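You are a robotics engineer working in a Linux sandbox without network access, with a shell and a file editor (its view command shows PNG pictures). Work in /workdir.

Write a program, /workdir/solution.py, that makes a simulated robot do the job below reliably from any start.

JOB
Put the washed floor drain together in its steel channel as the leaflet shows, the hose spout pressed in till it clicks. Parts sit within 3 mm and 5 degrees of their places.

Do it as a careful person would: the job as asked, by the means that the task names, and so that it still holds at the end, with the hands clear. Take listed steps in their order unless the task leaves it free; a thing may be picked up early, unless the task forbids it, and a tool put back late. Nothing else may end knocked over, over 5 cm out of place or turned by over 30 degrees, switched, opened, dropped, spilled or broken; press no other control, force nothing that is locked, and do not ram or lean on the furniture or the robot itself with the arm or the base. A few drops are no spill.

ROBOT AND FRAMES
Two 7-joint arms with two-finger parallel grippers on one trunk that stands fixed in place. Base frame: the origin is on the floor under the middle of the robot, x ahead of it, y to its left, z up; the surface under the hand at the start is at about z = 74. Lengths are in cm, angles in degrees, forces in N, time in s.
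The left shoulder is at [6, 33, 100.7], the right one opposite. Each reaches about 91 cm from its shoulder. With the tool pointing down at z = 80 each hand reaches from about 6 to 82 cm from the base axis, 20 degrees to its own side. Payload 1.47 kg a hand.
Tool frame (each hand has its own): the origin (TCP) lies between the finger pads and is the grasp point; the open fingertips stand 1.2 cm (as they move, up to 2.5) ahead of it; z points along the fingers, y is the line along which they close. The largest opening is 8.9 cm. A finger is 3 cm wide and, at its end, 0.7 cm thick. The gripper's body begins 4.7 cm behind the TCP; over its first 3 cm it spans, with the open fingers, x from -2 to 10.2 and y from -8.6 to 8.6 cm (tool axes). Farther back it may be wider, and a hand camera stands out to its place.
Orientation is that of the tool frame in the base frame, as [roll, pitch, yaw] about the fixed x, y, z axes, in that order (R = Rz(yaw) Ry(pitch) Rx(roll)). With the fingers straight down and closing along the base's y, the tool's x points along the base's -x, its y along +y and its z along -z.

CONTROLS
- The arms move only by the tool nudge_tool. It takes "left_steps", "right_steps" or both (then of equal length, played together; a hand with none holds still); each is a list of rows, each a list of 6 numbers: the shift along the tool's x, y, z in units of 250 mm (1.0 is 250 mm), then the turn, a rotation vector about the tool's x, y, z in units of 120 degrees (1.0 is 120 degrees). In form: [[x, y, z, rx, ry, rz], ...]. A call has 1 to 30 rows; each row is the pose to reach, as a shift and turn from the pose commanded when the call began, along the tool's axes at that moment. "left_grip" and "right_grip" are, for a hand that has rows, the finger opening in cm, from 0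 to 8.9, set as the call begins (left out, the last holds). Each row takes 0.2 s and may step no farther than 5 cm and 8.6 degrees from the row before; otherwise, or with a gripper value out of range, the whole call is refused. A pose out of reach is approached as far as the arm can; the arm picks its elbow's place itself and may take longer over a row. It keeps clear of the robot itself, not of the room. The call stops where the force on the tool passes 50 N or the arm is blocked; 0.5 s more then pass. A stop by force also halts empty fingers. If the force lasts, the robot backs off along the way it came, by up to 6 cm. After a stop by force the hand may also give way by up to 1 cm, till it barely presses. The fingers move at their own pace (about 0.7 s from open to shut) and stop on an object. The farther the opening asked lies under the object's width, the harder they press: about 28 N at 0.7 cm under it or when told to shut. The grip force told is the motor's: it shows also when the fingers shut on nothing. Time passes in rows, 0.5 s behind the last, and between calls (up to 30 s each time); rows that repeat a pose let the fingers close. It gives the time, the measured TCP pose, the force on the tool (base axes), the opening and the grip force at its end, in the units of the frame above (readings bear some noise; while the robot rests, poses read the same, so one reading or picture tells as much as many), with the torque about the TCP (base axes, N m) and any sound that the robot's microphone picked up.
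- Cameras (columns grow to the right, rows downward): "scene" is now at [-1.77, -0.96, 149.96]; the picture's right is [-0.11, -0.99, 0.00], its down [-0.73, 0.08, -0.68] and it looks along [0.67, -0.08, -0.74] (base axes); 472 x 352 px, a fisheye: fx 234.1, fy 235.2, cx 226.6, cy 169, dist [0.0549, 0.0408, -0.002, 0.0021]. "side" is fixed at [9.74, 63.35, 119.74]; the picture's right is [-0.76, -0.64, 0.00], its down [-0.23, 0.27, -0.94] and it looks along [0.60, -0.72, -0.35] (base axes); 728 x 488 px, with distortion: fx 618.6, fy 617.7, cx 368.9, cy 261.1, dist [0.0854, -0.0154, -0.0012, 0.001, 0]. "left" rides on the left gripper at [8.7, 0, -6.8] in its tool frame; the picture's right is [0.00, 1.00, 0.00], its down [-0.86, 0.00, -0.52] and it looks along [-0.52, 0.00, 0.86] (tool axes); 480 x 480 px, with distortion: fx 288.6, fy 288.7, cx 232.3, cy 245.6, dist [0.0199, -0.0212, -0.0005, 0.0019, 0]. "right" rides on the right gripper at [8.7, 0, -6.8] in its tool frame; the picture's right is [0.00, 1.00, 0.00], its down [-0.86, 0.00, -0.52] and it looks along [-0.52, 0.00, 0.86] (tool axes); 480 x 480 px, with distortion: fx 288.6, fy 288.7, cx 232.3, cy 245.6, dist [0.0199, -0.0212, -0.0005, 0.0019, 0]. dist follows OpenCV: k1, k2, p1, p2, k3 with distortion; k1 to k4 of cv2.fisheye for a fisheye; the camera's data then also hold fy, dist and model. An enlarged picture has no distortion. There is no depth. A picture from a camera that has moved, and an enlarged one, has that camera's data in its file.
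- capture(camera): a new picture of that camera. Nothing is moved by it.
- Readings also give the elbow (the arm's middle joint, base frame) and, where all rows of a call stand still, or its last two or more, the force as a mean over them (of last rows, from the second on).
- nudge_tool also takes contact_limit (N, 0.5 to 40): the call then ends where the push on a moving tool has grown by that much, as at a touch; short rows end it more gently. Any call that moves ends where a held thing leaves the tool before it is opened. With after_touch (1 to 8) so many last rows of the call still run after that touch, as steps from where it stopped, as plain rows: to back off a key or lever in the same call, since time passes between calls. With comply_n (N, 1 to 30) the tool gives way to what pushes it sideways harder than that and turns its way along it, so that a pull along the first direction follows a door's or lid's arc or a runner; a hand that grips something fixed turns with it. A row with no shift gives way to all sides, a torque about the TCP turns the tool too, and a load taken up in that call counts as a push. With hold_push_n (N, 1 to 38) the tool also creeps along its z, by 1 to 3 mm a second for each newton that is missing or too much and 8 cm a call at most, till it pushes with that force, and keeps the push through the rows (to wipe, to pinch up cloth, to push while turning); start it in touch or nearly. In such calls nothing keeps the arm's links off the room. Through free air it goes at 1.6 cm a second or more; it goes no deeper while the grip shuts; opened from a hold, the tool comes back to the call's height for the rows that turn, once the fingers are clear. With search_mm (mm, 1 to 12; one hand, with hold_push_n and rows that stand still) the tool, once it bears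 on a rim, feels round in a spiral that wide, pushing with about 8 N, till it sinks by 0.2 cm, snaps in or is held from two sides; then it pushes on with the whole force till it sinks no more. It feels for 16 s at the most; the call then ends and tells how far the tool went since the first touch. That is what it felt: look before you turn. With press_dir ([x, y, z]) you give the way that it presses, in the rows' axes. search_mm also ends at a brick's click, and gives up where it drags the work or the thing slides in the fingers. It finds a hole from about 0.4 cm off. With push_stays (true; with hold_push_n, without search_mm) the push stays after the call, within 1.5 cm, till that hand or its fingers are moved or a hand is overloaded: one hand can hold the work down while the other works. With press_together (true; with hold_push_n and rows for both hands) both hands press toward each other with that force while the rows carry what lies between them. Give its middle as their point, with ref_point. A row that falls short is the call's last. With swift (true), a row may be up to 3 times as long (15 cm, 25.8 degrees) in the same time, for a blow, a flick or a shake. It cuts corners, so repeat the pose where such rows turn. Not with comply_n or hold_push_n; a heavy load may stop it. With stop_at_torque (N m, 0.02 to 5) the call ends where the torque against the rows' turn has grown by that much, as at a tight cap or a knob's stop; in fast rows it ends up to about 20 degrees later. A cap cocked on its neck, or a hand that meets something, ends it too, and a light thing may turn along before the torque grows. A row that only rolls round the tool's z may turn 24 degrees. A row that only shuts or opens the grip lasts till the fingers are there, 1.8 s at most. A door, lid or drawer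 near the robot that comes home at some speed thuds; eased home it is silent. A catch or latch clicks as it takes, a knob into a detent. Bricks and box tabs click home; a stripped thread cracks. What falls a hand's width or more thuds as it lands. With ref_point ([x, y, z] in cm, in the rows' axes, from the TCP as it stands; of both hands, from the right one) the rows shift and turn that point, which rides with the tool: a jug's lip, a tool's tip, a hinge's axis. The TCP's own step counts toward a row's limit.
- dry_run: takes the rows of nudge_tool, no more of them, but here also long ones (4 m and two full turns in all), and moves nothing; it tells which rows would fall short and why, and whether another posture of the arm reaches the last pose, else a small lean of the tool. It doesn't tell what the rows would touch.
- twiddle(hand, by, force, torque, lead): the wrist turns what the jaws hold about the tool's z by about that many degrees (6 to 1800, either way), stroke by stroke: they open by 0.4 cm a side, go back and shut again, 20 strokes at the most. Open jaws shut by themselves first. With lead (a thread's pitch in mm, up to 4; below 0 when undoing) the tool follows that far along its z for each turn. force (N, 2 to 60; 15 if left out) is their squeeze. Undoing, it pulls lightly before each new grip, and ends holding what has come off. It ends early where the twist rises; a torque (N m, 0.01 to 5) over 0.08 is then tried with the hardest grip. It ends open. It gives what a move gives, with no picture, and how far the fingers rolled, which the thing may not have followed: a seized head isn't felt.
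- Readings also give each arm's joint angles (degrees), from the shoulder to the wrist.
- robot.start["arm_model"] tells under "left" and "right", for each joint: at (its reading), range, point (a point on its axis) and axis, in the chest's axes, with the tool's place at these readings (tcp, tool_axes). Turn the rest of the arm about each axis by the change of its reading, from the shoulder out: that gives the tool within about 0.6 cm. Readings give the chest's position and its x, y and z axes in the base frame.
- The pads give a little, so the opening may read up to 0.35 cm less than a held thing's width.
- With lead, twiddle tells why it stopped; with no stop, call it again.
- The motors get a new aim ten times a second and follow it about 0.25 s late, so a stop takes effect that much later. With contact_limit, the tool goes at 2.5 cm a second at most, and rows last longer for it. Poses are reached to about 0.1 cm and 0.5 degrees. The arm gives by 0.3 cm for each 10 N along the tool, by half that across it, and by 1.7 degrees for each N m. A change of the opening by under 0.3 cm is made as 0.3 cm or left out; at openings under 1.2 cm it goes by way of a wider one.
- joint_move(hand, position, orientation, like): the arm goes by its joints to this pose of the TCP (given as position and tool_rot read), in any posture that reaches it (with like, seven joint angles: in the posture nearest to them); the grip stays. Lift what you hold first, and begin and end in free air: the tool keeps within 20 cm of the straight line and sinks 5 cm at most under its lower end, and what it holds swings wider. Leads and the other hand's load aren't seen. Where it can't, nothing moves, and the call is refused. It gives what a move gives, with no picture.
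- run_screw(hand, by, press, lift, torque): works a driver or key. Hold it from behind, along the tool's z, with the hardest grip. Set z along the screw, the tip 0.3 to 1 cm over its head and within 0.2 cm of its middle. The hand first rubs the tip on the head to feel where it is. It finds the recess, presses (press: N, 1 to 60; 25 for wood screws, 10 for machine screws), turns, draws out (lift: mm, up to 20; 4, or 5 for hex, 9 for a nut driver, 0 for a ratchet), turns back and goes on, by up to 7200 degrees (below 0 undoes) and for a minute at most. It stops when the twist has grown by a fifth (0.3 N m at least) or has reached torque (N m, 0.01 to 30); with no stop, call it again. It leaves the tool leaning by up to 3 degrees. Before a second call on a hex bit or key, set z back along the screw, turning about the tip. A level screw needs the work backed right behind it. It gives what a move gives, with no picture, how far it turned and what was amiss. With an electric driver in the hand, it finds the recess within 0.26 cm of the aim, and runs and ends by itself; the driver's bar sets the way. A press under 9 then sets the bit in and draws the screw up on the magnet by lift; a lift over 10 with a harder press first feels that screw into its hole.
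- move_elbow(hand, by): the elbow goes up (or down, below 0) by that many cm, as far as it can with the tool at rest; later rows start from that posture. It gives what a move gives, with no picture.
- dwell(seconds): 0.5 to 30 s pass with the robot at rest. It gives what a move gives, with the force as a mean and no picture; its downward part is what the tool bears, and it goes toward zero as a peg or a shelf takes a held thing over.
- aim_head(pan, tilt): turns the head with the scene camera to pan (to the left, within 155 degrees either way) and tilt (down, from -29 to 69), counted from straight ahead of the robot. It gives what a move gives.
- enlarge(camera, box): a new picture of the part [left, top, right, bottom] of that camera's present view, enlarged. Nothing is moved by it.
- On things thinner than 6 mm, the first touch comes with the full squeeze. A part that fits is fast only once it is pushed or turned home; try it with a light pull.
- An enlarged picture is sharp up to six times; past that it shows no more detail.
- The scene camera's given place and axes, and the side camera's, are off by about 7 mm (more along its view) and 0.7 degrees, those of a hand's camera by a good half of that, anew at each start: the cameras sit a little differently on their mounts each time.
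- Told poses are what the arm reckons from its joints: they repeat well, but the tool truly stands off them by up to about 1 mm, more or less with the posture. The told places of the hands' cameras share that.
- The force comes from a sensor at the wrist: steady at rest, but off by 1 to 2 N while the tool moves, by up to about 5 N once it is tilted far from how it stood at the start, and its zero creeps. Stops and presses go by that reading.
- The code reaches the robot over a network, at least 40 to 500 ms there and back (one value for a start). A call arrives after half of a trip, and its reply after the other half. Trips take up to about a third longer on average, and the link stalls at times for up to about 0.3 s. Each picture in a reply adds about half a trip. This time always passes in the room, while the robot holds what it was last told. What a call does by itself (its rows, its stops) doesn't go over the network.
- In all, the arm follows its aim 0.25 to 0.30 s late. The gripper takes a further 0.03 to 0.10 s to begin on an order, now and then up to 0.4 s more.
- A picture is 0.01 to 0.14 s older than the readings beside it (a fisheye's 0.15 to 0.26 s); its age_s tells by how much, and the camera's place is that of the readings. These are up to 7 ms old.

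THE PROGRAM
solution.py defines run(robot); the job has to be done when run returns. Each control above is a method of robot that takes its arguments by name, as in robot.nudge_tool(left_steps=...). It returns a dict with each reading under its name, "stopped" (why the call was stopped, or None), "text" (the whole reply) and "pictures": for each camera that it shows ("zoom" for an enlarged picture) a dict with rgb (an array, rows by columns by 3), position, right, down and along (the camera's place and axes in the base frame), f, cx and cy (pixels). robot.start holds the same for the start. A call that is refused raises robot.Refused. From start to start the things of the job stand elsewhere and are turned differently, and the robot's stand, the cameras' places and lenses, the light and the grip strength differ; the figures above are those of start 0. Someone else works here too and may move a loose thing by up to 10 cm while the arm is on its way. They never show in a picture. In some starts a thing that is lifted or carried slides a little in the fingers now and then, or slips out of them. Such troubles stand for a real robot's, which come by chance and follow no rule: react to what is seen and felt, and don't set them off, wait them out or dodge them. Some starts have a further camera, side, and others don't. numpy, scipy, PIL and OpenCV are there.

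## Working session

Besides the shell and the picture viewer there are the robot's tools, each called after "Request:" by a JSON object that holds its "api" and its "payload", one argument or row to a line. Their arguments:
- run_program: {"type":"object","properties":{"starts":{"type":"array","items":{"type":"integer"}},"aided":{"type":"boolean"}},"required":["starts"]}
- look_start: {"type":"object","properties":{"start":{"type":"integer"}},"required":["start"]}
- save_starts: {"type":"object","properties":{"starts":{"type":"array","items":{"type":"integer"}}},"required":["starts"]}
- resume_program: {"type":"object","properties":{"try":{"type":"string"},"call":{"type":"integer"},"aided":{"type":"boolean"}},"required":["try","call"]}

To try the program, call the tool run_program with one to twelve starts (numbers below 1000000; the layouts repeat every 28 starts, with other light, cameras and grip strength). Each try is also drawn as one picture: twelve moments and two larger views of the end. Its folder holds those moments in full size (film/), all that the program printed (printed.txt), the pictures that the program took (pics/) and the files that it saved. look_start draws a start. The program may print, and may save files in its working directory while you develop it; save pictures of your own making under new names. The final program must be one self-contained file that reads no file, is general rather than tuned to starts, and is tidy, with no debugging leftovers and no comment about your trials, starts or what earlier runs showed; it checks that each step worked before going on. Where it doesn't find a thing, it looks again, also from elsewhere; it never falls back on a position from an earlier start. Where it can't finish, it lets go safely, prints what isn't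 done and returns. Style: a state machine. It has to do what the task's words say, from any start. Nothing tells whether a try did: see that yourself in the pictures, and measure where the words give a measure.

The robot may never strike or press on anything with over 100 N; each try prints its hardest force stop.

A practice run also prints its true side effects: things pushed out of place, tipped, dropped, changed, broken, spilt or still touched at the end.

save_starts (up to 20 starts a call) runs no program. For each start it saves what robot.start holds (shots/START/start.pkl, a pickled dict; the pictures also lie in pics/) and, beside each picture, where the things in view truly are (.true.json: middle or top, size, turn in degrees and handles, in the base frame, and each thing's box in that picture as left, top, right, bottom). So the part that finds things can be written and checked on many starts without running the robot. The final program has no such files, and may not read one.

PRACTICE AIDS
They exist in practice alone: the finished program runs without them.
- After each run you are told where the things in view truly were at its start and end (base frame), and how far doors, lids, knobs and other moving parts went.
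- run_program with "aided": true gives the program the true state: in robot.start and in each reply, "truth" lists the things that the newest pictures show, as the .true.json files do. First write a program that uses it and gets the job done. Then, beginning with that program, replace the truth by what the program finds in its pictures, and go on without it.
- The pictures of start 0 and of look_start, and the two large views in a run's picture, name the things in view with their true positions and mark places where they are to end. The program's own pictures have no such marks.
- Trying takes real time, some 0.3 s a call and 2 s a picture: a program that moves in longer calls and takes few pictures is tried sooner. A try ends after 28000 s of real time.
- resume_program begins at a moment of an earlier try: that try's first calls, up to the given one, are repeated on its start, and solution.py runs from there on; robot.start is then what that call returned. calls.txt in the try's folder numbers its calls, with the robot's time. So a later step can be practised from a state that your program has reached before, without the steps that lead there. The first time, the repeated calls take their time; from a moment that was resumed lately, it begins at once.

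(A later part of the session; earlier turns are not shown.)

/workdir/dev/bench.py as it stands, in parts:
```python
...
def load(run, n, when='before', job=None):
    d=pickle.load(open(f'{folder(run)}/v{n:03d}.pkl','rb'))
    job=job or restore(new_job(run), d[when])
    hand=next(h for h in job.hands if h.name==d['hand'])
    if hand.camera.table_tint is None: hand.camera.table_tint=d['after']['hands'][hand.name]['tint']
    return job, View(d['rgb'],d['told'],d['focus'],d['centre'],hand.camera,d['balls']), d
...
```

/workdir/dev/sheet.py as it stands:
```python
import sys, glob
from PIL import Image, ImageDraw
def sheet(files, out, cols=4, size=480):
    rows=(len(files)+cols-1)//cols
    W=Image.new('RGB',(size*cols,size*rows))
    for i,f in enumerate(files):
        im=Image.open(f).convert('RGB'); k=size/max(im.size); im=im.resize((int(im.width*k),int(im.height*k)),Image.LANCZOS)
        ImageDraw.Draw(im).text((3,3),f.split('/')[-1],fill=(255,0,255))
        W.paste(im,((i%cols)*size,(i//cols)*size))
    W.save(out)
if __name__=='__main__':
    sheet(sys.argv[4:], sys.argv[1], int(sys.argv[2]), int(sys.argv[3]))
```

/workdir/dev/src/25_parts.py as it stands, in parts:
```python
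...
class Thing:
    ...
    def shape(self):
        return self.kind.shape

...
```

Request:
{"api": "run_program", "payload": {
  "starts": [27,65,66,68,69,70,71,72,75,76]
}}

```text
start 27: the program ran to its end; ended at 2336 s after 973 calls; force stops 0; side effects: none; picture: runs/050_start27/film.png
truly, at the start (base frame, cm): drain channel middle [41.0, 11.5, 79.3], turned -10.0 degrees; drain seal middle [57.8, 33.2, 75.2], turned 178.0 degrees; odour trap middle [69.7, 6.3, 76.7], turned -144.0 degrees; dip tube middle [60.1, 45.3, 76.4], turned -88.0 degrees; hair basket middle [65.4, 18.2, 75.4], turned 63.0 degrees; hair comb middle [61.6, -36.6, 75.1], turned 111.0 degrees; hair comb middle [42.9, -14.1, 75.1], turned -109.0 degrees; drain grate middle [80.1, -17.4, 75.0], turned -87.0 degrees; hose spout middle [61.4, -19.1, 75.8], turned 121.0 degrees
truly, at the end (base frame, cm): drain channel middle [41.0, 11.5, 79.3], turned -10.0 degrees; drain seal middle [41.0, 11.5, 78.9], turned 137.0 degrees; odour trap middle [41.0, 11.6, 78.3], turned -99.0 degrees; dip tube middle [41.1, 11.5, 79.4], turned -101.0 degrees; hair basket middle [41.1, 11.5, 82.4], turned 66.0 degrees; hair comb middle [49.7, 10.1, 82.6], turned 170.0 degrees; hair comb middle [32.3, 13.0, 82.6], turned -9.0 degrees; drain grate middle [41.0, 11.5, 85.0], turned -10.0 degrees; hose spout middle [49.2, 11.4, 86.2], turned -156.0 degrees
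The seal sits within 0.7 mm and 0.9 degrees of its place.
The odour trap sits within 0.9 mm and 1.1 degrees of its place.
SEAT: the dip tube has slipped out of the fingers
The dip tube sits within 0.9 mm and 0.1 degrees of its place.
The hair basket sits within 1.3 mm and 0.8 degrees of its place.
The hair comb sits within 0.8 mm and 0.7 degrees of its place.
The hair comb sits within 0.5 mm and 0.2 degrees of its place.
The grate sits within 0.3 mm and 0.4 degrees of its place.
SEAT: the hose spout has slipped out of the fingers
Not done: hose spout

start 65: the program ran to its end; ended at 914 s after 418 calls; force stops 0; side effects: none; picture: runs/050_start65/film.png
truly, at the start (base frame, cm): drain channel middle [53.2, 15.9, 79.3], turned -95.0 degrees; drain seal middle [65.1, 47.9, 75.2], turned 133.0 degrees; odour trap middle [73.6, 20.7, 76.7], turned -75.0 degrees; dip tube middle [60.5, 38.7, 76.4], turned 13.0 degrees; hair basket middle [72.0, 12.1, 75.4], turned 136.0 degrees; hair comb middle [66.2, -5.2, 75.1], turned -110.0 degrees; hair comb middle [64.0, -19.7, 75.1], turned -10.0 degrees; drain grate middle [82.7, -18.1, 75.0], turned -85.0 degrees; hose spout middle [54.4, -20.2, 75.8], turned 99.0 degrees
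truly, at the end (base frame, cm): drain channel middle [53.2, 15.9, 79.3], turned -95.0 degrees; drain seal middle [53.2, 15.9, 78.9], turned 134.0 degrees; odour trap middle [53.2, 15.9, 78.4], turned -80.0 degrees; dip tube middle [53.2, 15.9, 79.4], turned 15.0 degrees; hair basket middle [53.2, 15.9, 82.5], turned 141.0 degrees; hair comb middle [52.5, 7.2, 82.6], turned -95.0 degrees; hair comb middle [53.9, 24.7, 82.6], turned -95.0 degrees; drain grate middle [53.2, 16.0, 85.0], turned -95.0 degrees; hose spout middle [53.2, 16.0, 87.7], turned 70.0 degrees
The seal sits within 0.5 mm and 0.4 degrees of its place.
The odour trap sits within 1.0 mm and 0.3 degrees of its place.
The dip tube sits within 1.3 mm and 0.1 degrees of its place.
PICK: the hair basket is not where it was
The hair basket sits within 0.8 mm and 0.3 degrees of its place.
The hair comb sits within 0.9 mm and 0.5 degrees of its place.
The hair comb sits within 0.5 mm and 0.4 degrees of its place.
The grate sits within 0.5 mm and 0.5 degrees of its place.
The hose spout sits within 0.5 mm and 0.1 degrees of its place.
The drain is put together.

start 66: the program ran to its end; ended at 1175 s after 495 calls; force stops 0; side effects: none; picture: runs/050_start66/film.png
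truly, at the start (base frame, cm): drain channel middle [49.3, 10.6, 79.3], turned 6.0 degrees; drain seal middle [70.1, 3.2, 75.2], turned -93.0 degrees; odour trap middle [70.6, 19.6, 76.7], turned 72.0 degrees; dip tube middle [55.5, 35.9, 76.4], turned 155.0 degrees; hair basket middle [50.6, 25.1, 75.4], turned 153.0 degrees; hair comb middle [60.9, -7.9, 75.1], turned -6.0 degrees; hair comb middle [47.9, -20.9, 75.1], turned -32.0 degrees; drain grate middle [85.5, -23.8, 75.0], turned 2.0 degrees; hose spout middle [71.6, -9.9, 75.8], turned 22.0 degrees
truly, at the end (base frame, cm): drain channel middle [49.3, 10.6, 79.3], turned 6.0 degrees; drain seal middle [49.3, 10.6, 78.9], turned -175.0 degrees; odour trap middle [49.3, 10.6, 78.4], turned 47.0 degrees; dip tube middle [49.3, 10.6, 79.4], turned 158.0 degrees; hair basket middle [49.3, 10.6, 82.5], turned 141.0 degrees; hair comb middle [40.6, 9.8, 82.6], turned 6.0 degrees; hair comb middle [58.1, 11.4, 82.6], turned 6.0 degrees; drain grate middle [49.4, 10.6, 85.0], turned 6.0 degrees; hose spout middle [49.4, 10.6, 87.7], turned -54.0 degrees
PICK: the seal is not where it was
PICK: the seal has slipped out of the fingers
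SEAT: the seal does not show in the fingers
INSPECT: the seal does not show in the fingers
INSPECT: the seal does not show in the fingers
The seal sits within 0.5 mm and 0.2 degrees of its place.
The odour trap sits within 0.1 mm and 0.5 degrees of its place.
The dip tube sits within 0.5 mm and 0.5 degrees of its place.
The hair basket sits within 0.4 mm and 0.4 degrees of its place.
The hair comb sits within 0.9 mm and 1.0 degrees of its place.
The hair comb sits within 1.1 mm and 0.8 degrees of its place.
The grate sits within 0.3 mm and 0.4 degrees of its place.
The hose spout sits within 0.5 mm and 0.2 degrees of its place.
The drain is put together.

start 68: the program ran to its end; ended at 1002 s after 433 calls; force stops 0; side effects: none; picture: runs/050_start68/film.png
truly, at the start (base frame, cm): drain channel middle [62.5, -4.7, 79.3], turned 152.0 degrees; drain seal middle [57.0, 16.8, 75.2], turned 0.0 degrees; odour trap middle [76.1, 15.1, 76.7], turned 48.0 degrees; dip tube middle [62.9, 34.2, 76.4], turned -172.0 degrees; hair basket middle [66.8, 12.8, 75.4], turned 78.0 degrees; hair comb middle [62.5, -47.2, 75.1], turned 16.0 degrees; hair comb middle [69.3, -24.3, 75.1], turned 21.0 degrees; drain grate middle [86.0, -44.7, 75.0], turned -69.0 degrees; hose spout middle [68.5, -37.6, 75.8], turned -176.0 degrees
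truly, at the end (base frame, cm): drain channel middle [62.5, -4.7, 79.3], turned 152.0 degrees; drain seal middle [62.5, -4.8, 78.9], turned -86.0 degrees; odour trap middle [62.5, -4.7, 78.4], turned 84.0 degrees; dip tube middle [62.6, -4.8, 79.4], turned -172.0 degrees; hair basket middle [62.6, -4.8, 82.5], turned 74.0 degrees; hair comb middle [54.7, -0.6, 82.6], turned 152.0 degrees; hair comb middle [70.3, -8.8, 82.6], turned 152.0 degrees; drain grate middle [62.6, -4.7, 85.0], turned -28.0 degrees; hose spout middle [62.6, -4.7, 87.7], turned -72.0 degrees
The seal sits within 0.7 mm and 0.2 degrees of its place.
The odour trap sits within 0.2 mm and 0.5 degrees of its place.
The dip tube sits within 0.7 mm and 0.1 degrees of its place.
The hair basket sits within 1.1 mm and 0.5 degrees of its place.
The hair comb sits within 0.4 mm and 0.5 degrees of its place.
The hair comb sits within 0.3 mm and 0.9 degrees of its place.
The grate sits within 0.8 mm and 0.4 degrees of its place.
The hose spout sits within 0.5 mm and 0.1 degrees of its place.
The drain is put together.

start 69: the program ran to its end; ended at 871 s after 412 calls; force stops 0; side effects: none; picture: runs/050_start69/film.png
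truly, at the start (base frame, cm): drain channel middle [52.7, -2.9, 79.3], turned 142.0 degrees; drain seal middle [79.7, 1.7, 75.2], turned 137.0 degrees; odour trap middle [73.7, 14.3, 76.7], turned -47.0 degrees; dip tube middle [80.8, 29.4, 76.4], turned -48.0 degrees; hair basket middle [62.6, 16.8, 75.4], turned -22.0 degrees; hair comb middle [66.0, -24.0, 75.1], turned 171.0 degrees; hair comb middle [74.8, -39.8, 75.1], turned 176.0 degrees; drain grate middle [88.3, -36.5, 75.0], turned -81.0 degrees; hose spout middle [69.2, -37.1, 75.8], turned -58.0 degrees
truly, at the end (base frame, cm): drain channel middle [52.7, -2.9, 79.3], turned 142.0 degrees; drain seal middle [52.8, -2.9, 78.9], turned 80.0 degrees; odour trap middle [52.8, -2.9, 78.3], turned -27.0 degrees; dip tube middle [52.8, -3.0, 79.4], turned -51.0 degrees; hair basket middle [52.8, -2.9, 82.4], turned -24.0 degrees; hair comb middle [59.7, -8.3, 82.6], turned 142.0 degrees; hair comb middle [45.9, 2.5, 82.6], turned -38.0 degrees; drain grate middle [52.7, -3.0, 85.0], turned -38.0 degrees; hose spout middle [52.7, -3.0, 87.7], turned -85.0 degrees
The seal sits within 0.7 mm and 0.1 degrees of its place.
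The odour trap sits within 0.7 mm and 0.3 degrees of its place.
PICK: the dip tube is not where it was
The dip tube sits within 0.9 mm and 0.3 degrees of its place.
The hair basket sits within 0.4 mm and 0.2 degrees of its place.
The hair comb sits within 0.8 mm and 0.6 degrees of its place.
The hair comb sits within 2.3 mm and 0.4 degrees of its place.
The grate sits within 0.6 mm and 0.3 degrees of its place.
The hose spout sits within 0.4 mm and 0.1 degrees of its place.
The drain is put together.

start 70: the program ran to its end; ended at 977 s after 487 calls; force stops 0; side effects: none; picture: runs/050_start70/film.png
truly, at the start (base frame, cm): drain channel middle [63.2, 13.3, 79.3], turned -180.0 degrees; drain seal middle [41.3, 18.1, 75.2], turned 18.0 degrees; odour trap middle [73.7, 38.2, 76.7], turned -75.0 degrees; dip tube middle [73.3, 48.1, 76.4], turned -105.0 degrees; hair basket middle [67.6, 26.5, 75.4], turned -95.0 degrees; hair comb middle [57.7, -3.7, 75.1], turned 71.0 degrees; hair comb middle [73.3, -0.4, 75.1], turned -93.0 degrees; drain grate middle [85.0, -23.9, 75.0], turned 111.0 degrees; hose spout middle [66.7, -32.7, 75.8], turned -58.0 degrees
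truly, at the end (base frame, cm): drain channel middle [63.2, 13.3, 79.3], turned -180.0 degrees; drain seal middle [63.3, 13.2, 78.9], turned 61.0 degrees; odour trap middle [63.2, 13.2, 78.3], turned -119.0 degrees; dip tube middle [63.2, 13.2, 79.4], turned -110.0 degrees; hair basket middle [63.3, 13.3, 82.4], turned -107.0 degrees; hair comb middle [72.0, 13.2, 82.6], turned 1.0 degrees; hair comb middle [54.4, 13.2, 82.6], turned 0.0 degrees; drain grate middle [63.3, 13.2, 85.0], turned -180.0 degrees; hose spout middle [63.3, 13.2, 87.7], turned -76.0 degrees
The seal sits within 0.8 mm and 0.4 degrees of its place.
The odour trap sits within 0.9 mm and 0.8 degrees of its place.
PICK: the dip tube is not where it was
The dip tube sits within 0.9 mm and 0.1 degrees of its place.
The hair basket sits within 0.5 mm and 0.2 degrees of its place.
CHECK: the hair comb does not show in its place
The hair comb sits within 0.7 mm and 0.4 degrees of its place.
The hair comb sits within 1.0 mm and 1.4 degrees of its place.
The grate sits within 1.0 mm and 0.2 degrees of its place.
HAND_OVER: the fingers closed to 3.1 cm on the hose spout
The hose spout sits within 1.1 mm and 0.2 degrees of its place.
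The drain is put together.

start 71: the program ran to its end; ended at 978 s after 503 calls; force stops 0; side effects: none; picture: runs/050_start71/film.png
truly, at the start (base frame, cm): drain channel middle [43.6, -1.0, 79.3], turned 26.0 degrees; drain seal middle [59.2, 45.6, 75.2], turned -145.0 degrees; odour trap middle [52.0, 34.3, 76.7], turned -45.0 degrees; dip tube middle [67.7, 3.0, 76.4], turned 137.0 degrees; hair basket middle [65.9, 27.2, 75.4], turned 35.0 degrees; hair comb middle [44.8, -18.9, 75.1], turned -83.0 degrees; hair comb middle [44.1, -28.0, 75.1], turned -121.0 degrees; drain grate middle [70.7, -18.9, 75.0], turned -73.0 degrees; hose spout middle [53.2, -43.0, 75.8], turned -146.0 degrees
truly, at the end (base frame, cm): drain channel middle [43.6, -1.0, 79.3], turned 26.0 degrees; drain seal middle [43.7, -1.1, 78.9], turned 149.0 degrees; odour trap middle [43.7, -1.1, 78.4], turned -76.0 degrees; dip tube middle [43.7, -1.1, 79.4], turned 135.0 degrees; hair basket middle [43.7, -1.0, 82.5], turned 35.0 degrees; hair comb middle [35.8, -4.9, 82.6], turned -154.0 degrees; hair comb middle [51.5, 2.9, 82.6], turned -154.0 degrees; drain grate middle [43.6, -1.1, 85.0], turned 26.0 degrees; hose spout middle [43.6, -1.1, 87.7], turned -49.0 degrees
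The seal sits within 0.5 mm and 0.4 degrees of its place.
The odour trap sits within 1.0 mm and 0.3 degrees of its place.
The dip tube sits within 0.9 mm and 0.5 degrees of its place.
The hair basket sits within 0.8 mm and 0.5 degrees of its place.
The hair comb sits within 0.7 mm and 1.3 degrees of its place.
SEAT: the hair comb does not go in
The hair comb sits within 0.4 mm and 0.5 degrees of its place.
The grate sits within 0.8 mm and 0.2 degrees of its place.
The hose spout sits within 0.2 mm and 0.1 degrees of its place.
The drain is put together.

start 72: the program ran to its end; ended at 889 s after 429 calls; force stops 0; side effects: none; picture: runs/050_start72/film.png
truly, at the start (base frame, cm): drain channel middle [64.8, 8.2, 79.3], turned -91.0 degrees; drain seal middle [41.6, 10.4, 75.2], turned -109.0 degrees; odour trap middle [74.5, 49.3, 76.7], turned 120.0 degrees; dip tube middle [62.8, 36.6, 76.4], turned -112.0 degrees; hair basket middle [81.2, 12.0, 75.4], turned -62.0 degrees; hair comb middle [51.6, 0.3, 75.1], turned -110.0 degrees; hair comb middle [62.0, -41.3, 75.1], turned -94.0 degrees; drain grate middle [80.1, -12.0, 75.0], turned -83.0 degrees; hose spout middle [59.9, -23.1, 75.8], turned 21.0 degrees
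truly, at the end (base frame, cm): drain channel middle [64.8, 8.2, 79.3], turned -91.0 degrees; drain seal middle [64.9, 8.1, 78.9], turned -124.0 degrees; odour trap middle [64.9, 8.2, 78.4], turned 127.0 degrees; dip tube middle [64.9, 8.2, 79.4], turned -118.0 degrees; hair basket middle [64.9, 8.2, 82.5], turned -94.0 degrees; hair comb middle [65.0, 16.9, 82.6], turned -91.0 degrees; hair comb middle [64.8, -0.6, 82.6], turned -91.0 degrees; drain grate middle [64.9, 8.1, 85.0], turned -91.0 degrees; hose spout middle [64.9, 8.1, 87.7], turned -75.0 degrees
PICK: the seal has slipped out of the fingers
The seal sits within 0.9 mm and 0.5 degrees of its place.
The odour trap sits within 0.2 mm and 0.5 degrees of its place.
The dip tube sits within 0.2 mm and 0.3 degrees of its place.
The hair basket sits within 0.7 mm and 0.3 degrees of its place.
The hair comb sits within 1.0 mm and 0.2 degrees of its place.
The hair comb sits within 0.8 mm and 0.2 degrees of its place.
The grate sits within 1.2 mm and 0.2 degrees of its place.
The hose spout sits within 0.5 mm and 0.1 degrees of its place.
The drain is put together.

start 75: the program ran to its end; ended at 1048 s after 470 calls; force stops 0; side effects: none; picture: runs/050_start75/film.png
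truly, at the start (base frame, cm): drain channel middle [66.5, -10.3, 79.3], turned 122.0 degrees; drain seal middle [89.0, 8.9, 75.2], turned -95.0 degrees; odour trap middle [53.1, 34.4, 76.7], turned -66.0 degrees; dip tube middle [73.0, 10.1, 76.4], turned -79.0 degrees; hair basket middle [70.4, 23.2, 75.4], turned 112.0 degrees; hair comb middle [67.1, -32.5, 75.1], turned 71.0 degrees; hair comb middle [59.2, -48.0, 75.1], turned 32.0 degrees; drain grate middle [90.2, -44.2, 75.0], turned -151.0 degrees; hose spout middle [69.5, -44.7, 75.8], turned -34.0 degrees
truly, at the end (base frame, cm): drain channel middle [66.5, -10.3, 79.3], turned 122.0 degrees; drain seal middle [66.5, -10.3, 78.9], turned -162.0 degrees; odour trap middle [66.5, -10.3, 78.3], turned 5.0 degrees; dip tube middle [66.5, -10.3, 79.4], turned -86.0 degrees; hair basket middle [66.6, -10.3, 82.4], turned 121.0 degrees; hair comb middle [61.9, -2.8, 82.6], turned 122.0 degrees; hair comb middle [71.1, -17.8, 82.6], turned 122.0 degrees; drain grate middle [66.5, -10.3, 85.0], turned -58.0 degrees; hose spout middle [66.5, -10.3, 87.7], turned 32.0 degrees
PICK: the seal is not where it was
The seal sits within 0.8 mm and 0.2 degrees of its place.
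The odour trap sits within 0.8 mm and 0.2 degrees of its place.
The dip tube sits within 1.2 mm and 0.6 degrees of its place.
The hair basket sits within 1.1 mm and 0.2 degrees of its place.
The hair comb sits within 0.6 mm and 0.3 degrees of its place.
The hair comb sits within 0.9 mm and 0.3 degrees of its place.
The grate sits within 1.3 mm and 0.3 degrees of its place.
The hose spout sits within 0.5 mm and 0.1 degrees of its place.
The drain is put together.

start 76: the program ran to its end; ended at 916 s after 470 calls; force stops 0; side effects: none; picture: runs/050_start76/film.png
truly, at the start (base frame, cm): drain channel middle [50.6, -1.3, 79.3], turned -159.0 degrees; drain seal middle [66.4, 14.5, 75.2], turned 174.0 degrees; odour trap middle [84.6, 30.5, 76.7], turned -173.0 degrees; dip tube middle [78.1, 22.1, 76.4], turned 143.0 degrees; hair basket middle [49.7, 14.7, 75.4], turned 108.0 degrees; hair comb middle [76.1, -43.3, 75.1], turned 113.0 degrees; hair comb middle [59.7, -40.1, 75.1], turned 71.0 degrees; drain grate middle [75.3, -24.1, 75.0], turned 87.0 degrees; hose spout middle [62.3, -33.2, 75.8], turned -113.0 degrees
truly, at the end (base frame, cm): drain channel middle [50.6, -1.3, 79.3], turned -159.0 degrees; drain seal middle [50.6, -1.2, 78.9], turned -136.0 degrees; odour trap middle [50.6, -1.2, 78.4], turned 109.0 degrees; dip tube middle [50.6, -1.2, 79.4], turned 156.0 degrees; hair basket middle [50.6, -1.1, 82.5], turned 117.0 degrees; hair comb middle [42.3, -4.4, 82.6], turned -159.0 degrees; hair comb middle [58.8, 1.9, 82.6], turned 21.0 degrees; drain grate middle [50.7, -1.3, 85.0], turned 21.0 degrees; hose spout middle [50.7, -1.3, 87.7], turned -69.0 degrees
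The seal sits within 0.5 mm and 0.5 degrees of its place.
The odour trap sits within 0.6 mm and 0.4 degrees of its place.
The dip tube sits within 0.8 mm and 0.5 degrees of its place.
The hair basket sits within 1.6 mm and 0.5 degrees of its place.
The hair comb sits within 1.0 mm and 0.9 degrees of its place.
The hair comb sits within 1.1 mm and 1.5 degrees of its place.
PICK: the grate has slipped out of the fingers
The grate sits within 0.6 mm and 0.1 degrees of its place.
The hose spout sits within 0.4 mm and 0.2 degrees of its place.
The drain is put together.
```

```bash
cd /workdir; ls runs/050_start27 | head; ls runs/050_start27/pics | wc -l; ls runs/050_start27/pics | tail -4; sed -n '1p;470,474p' runs/050_start27/calls.txt | cut -c1-200; f=$(ls runs/050_start27/pics/*.json | tail -1); cat $f | head -c 700
```

```text
calls.txt
film
film.png
pics
printed.txt
solution.py
570
994_zoom.json
994_zoom.png
996_zoom.json
996_zoom.png
1 3.3 s joint_move
470 1039.1 s nudge_tool
471 1040.1 s move_elbow
472 1042.8 s nudge_tool
473 1045.4 s nudge_tool
474 1046.5 s move_elbow
{"position": [58.99, -37.45, 121.58], "right": [0.1719, -0.9851, 0.0019], "down": [-0.9813, -0.1714, -0.0884], "along": [0.0875, 0.0133, -0.9961], "f": 283.9, "cx": 233.4, "cy": 245.4, "age_s": 0.097}
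```

```bash
cd /workdir && python - <<'E'
import glob,json,os,numpy as np,cv2
true=np.array([49.2,11.4,86.2])
fs=sorted(glob.glob('runs/050_start27/pics/*_zoom.json'),key=lambda f:int(os.path.basename(f).split('_')[0]))
sel=[]
for f in fs:
    n=int(os.path.basename(f).split('_')[0])
    if n<440: continue
    d=json.load(open(f)); img=cv2.imread(f[:-4]+'png'); R=np.array([d['right'],d['down'],d['along']]); l=R@(true-d['position'])
    u,v=l[:2]/l[2]*d['f']+(d['cx'],d['cy'])
    if l[2]>0 and 20<u<img.shape[1]-20 and 20<v<img.shape[0]-20: sel.append((n,round(d['f']/l[2])))
print(sel)
E
grep -c . runs/050_start27/calls.txt; python dev/sheet.py /tmp/s.png 4 310 $(ls runs/050_start27/pics/{4[6-9],5[0-2]}[0-9]_zoom.png | head -12)
```

```text
[(443, 34), (446, 25), (450, 26), (491, 10), (494, 12), (516, 9), (519, 16), (529, 20), (531, 23), (535, 20), (537, 13), (581, 10), (585, 13), (587, 22), (590, 11), (593, 10), (596, 31), (598, 9), (613, 14), (618, 13), (620, 10), (623, 11), (634, 8), (642, 8), (644, 8), (650, 8), (653, 15), (656, 18), (665, 8), (668, 10), (672, 8), (686, 8), (692, 13), (699, 14), (703, 11), (706, 11), (711, 32), (714, 9), (730, 12), (734, 18), (736, 9), (739, 12), (741, 32), (744, 8), (752, 8), (755, 8), (761, 8), (765, 13), (771, 14), (773, 10), (776, 11), (784, 8), (798, 8), (801, 18), (804, 18), (806, 11), (809, 10), (814, 9), (828, 18), (832, 16), (836, 10), (839, 12), (842, 31), (844, 30), (847, 8), (856, 8), (859, 8), (865, 8), (868, 10), (872, 18), (875, 12), (878, 10), (880, 33), (884, 8), (899, 8), (901, 18), (906, 13), (911, 10), (914, 12), (916, 9), (930, 15), (932, 13), (936, 10), (940, 12), (950, 8), (958, 8), (960, 8), (966, 8), (969, 13), (972, 22), (976, 9), (979, 11), (985, 8), (1000, 8), (1003, 12), (1007, 18), (1010, 10), (1013, 11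), (1021, 9), (1038, 14)]
973
```

View /tmp/s.png

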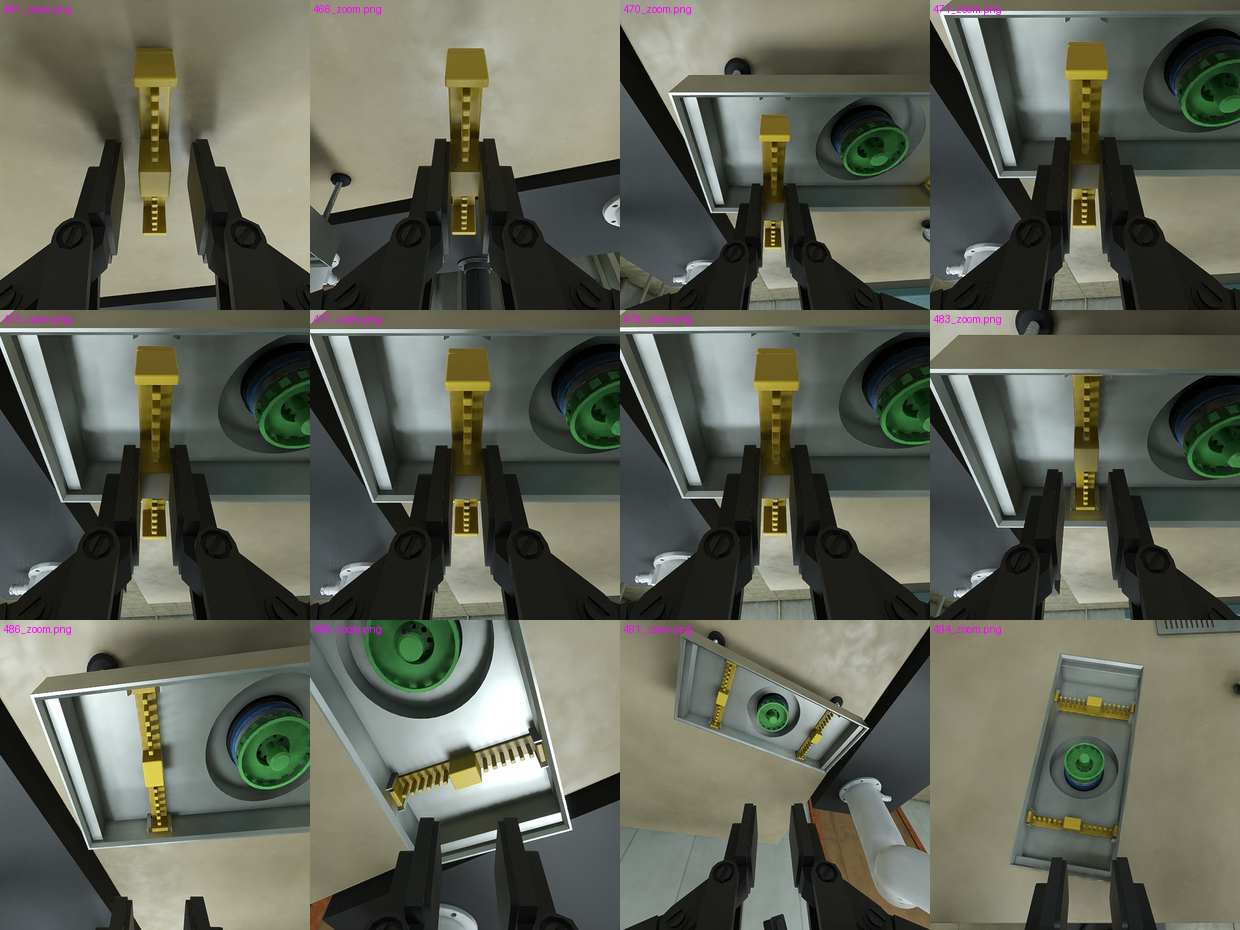

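```bash
cd /workdir && python dev/sheet.py /tmp/s.png 4 310 $(for n in 581 585 587 590 593 596 618 620 623 656 711 842; do echo runs/050_start27/pics/${n}_zoom.png; done); grep -n "^GRATE" -B3 -A6 dev/src/10_geometry.py
```

```text
(no output)
```

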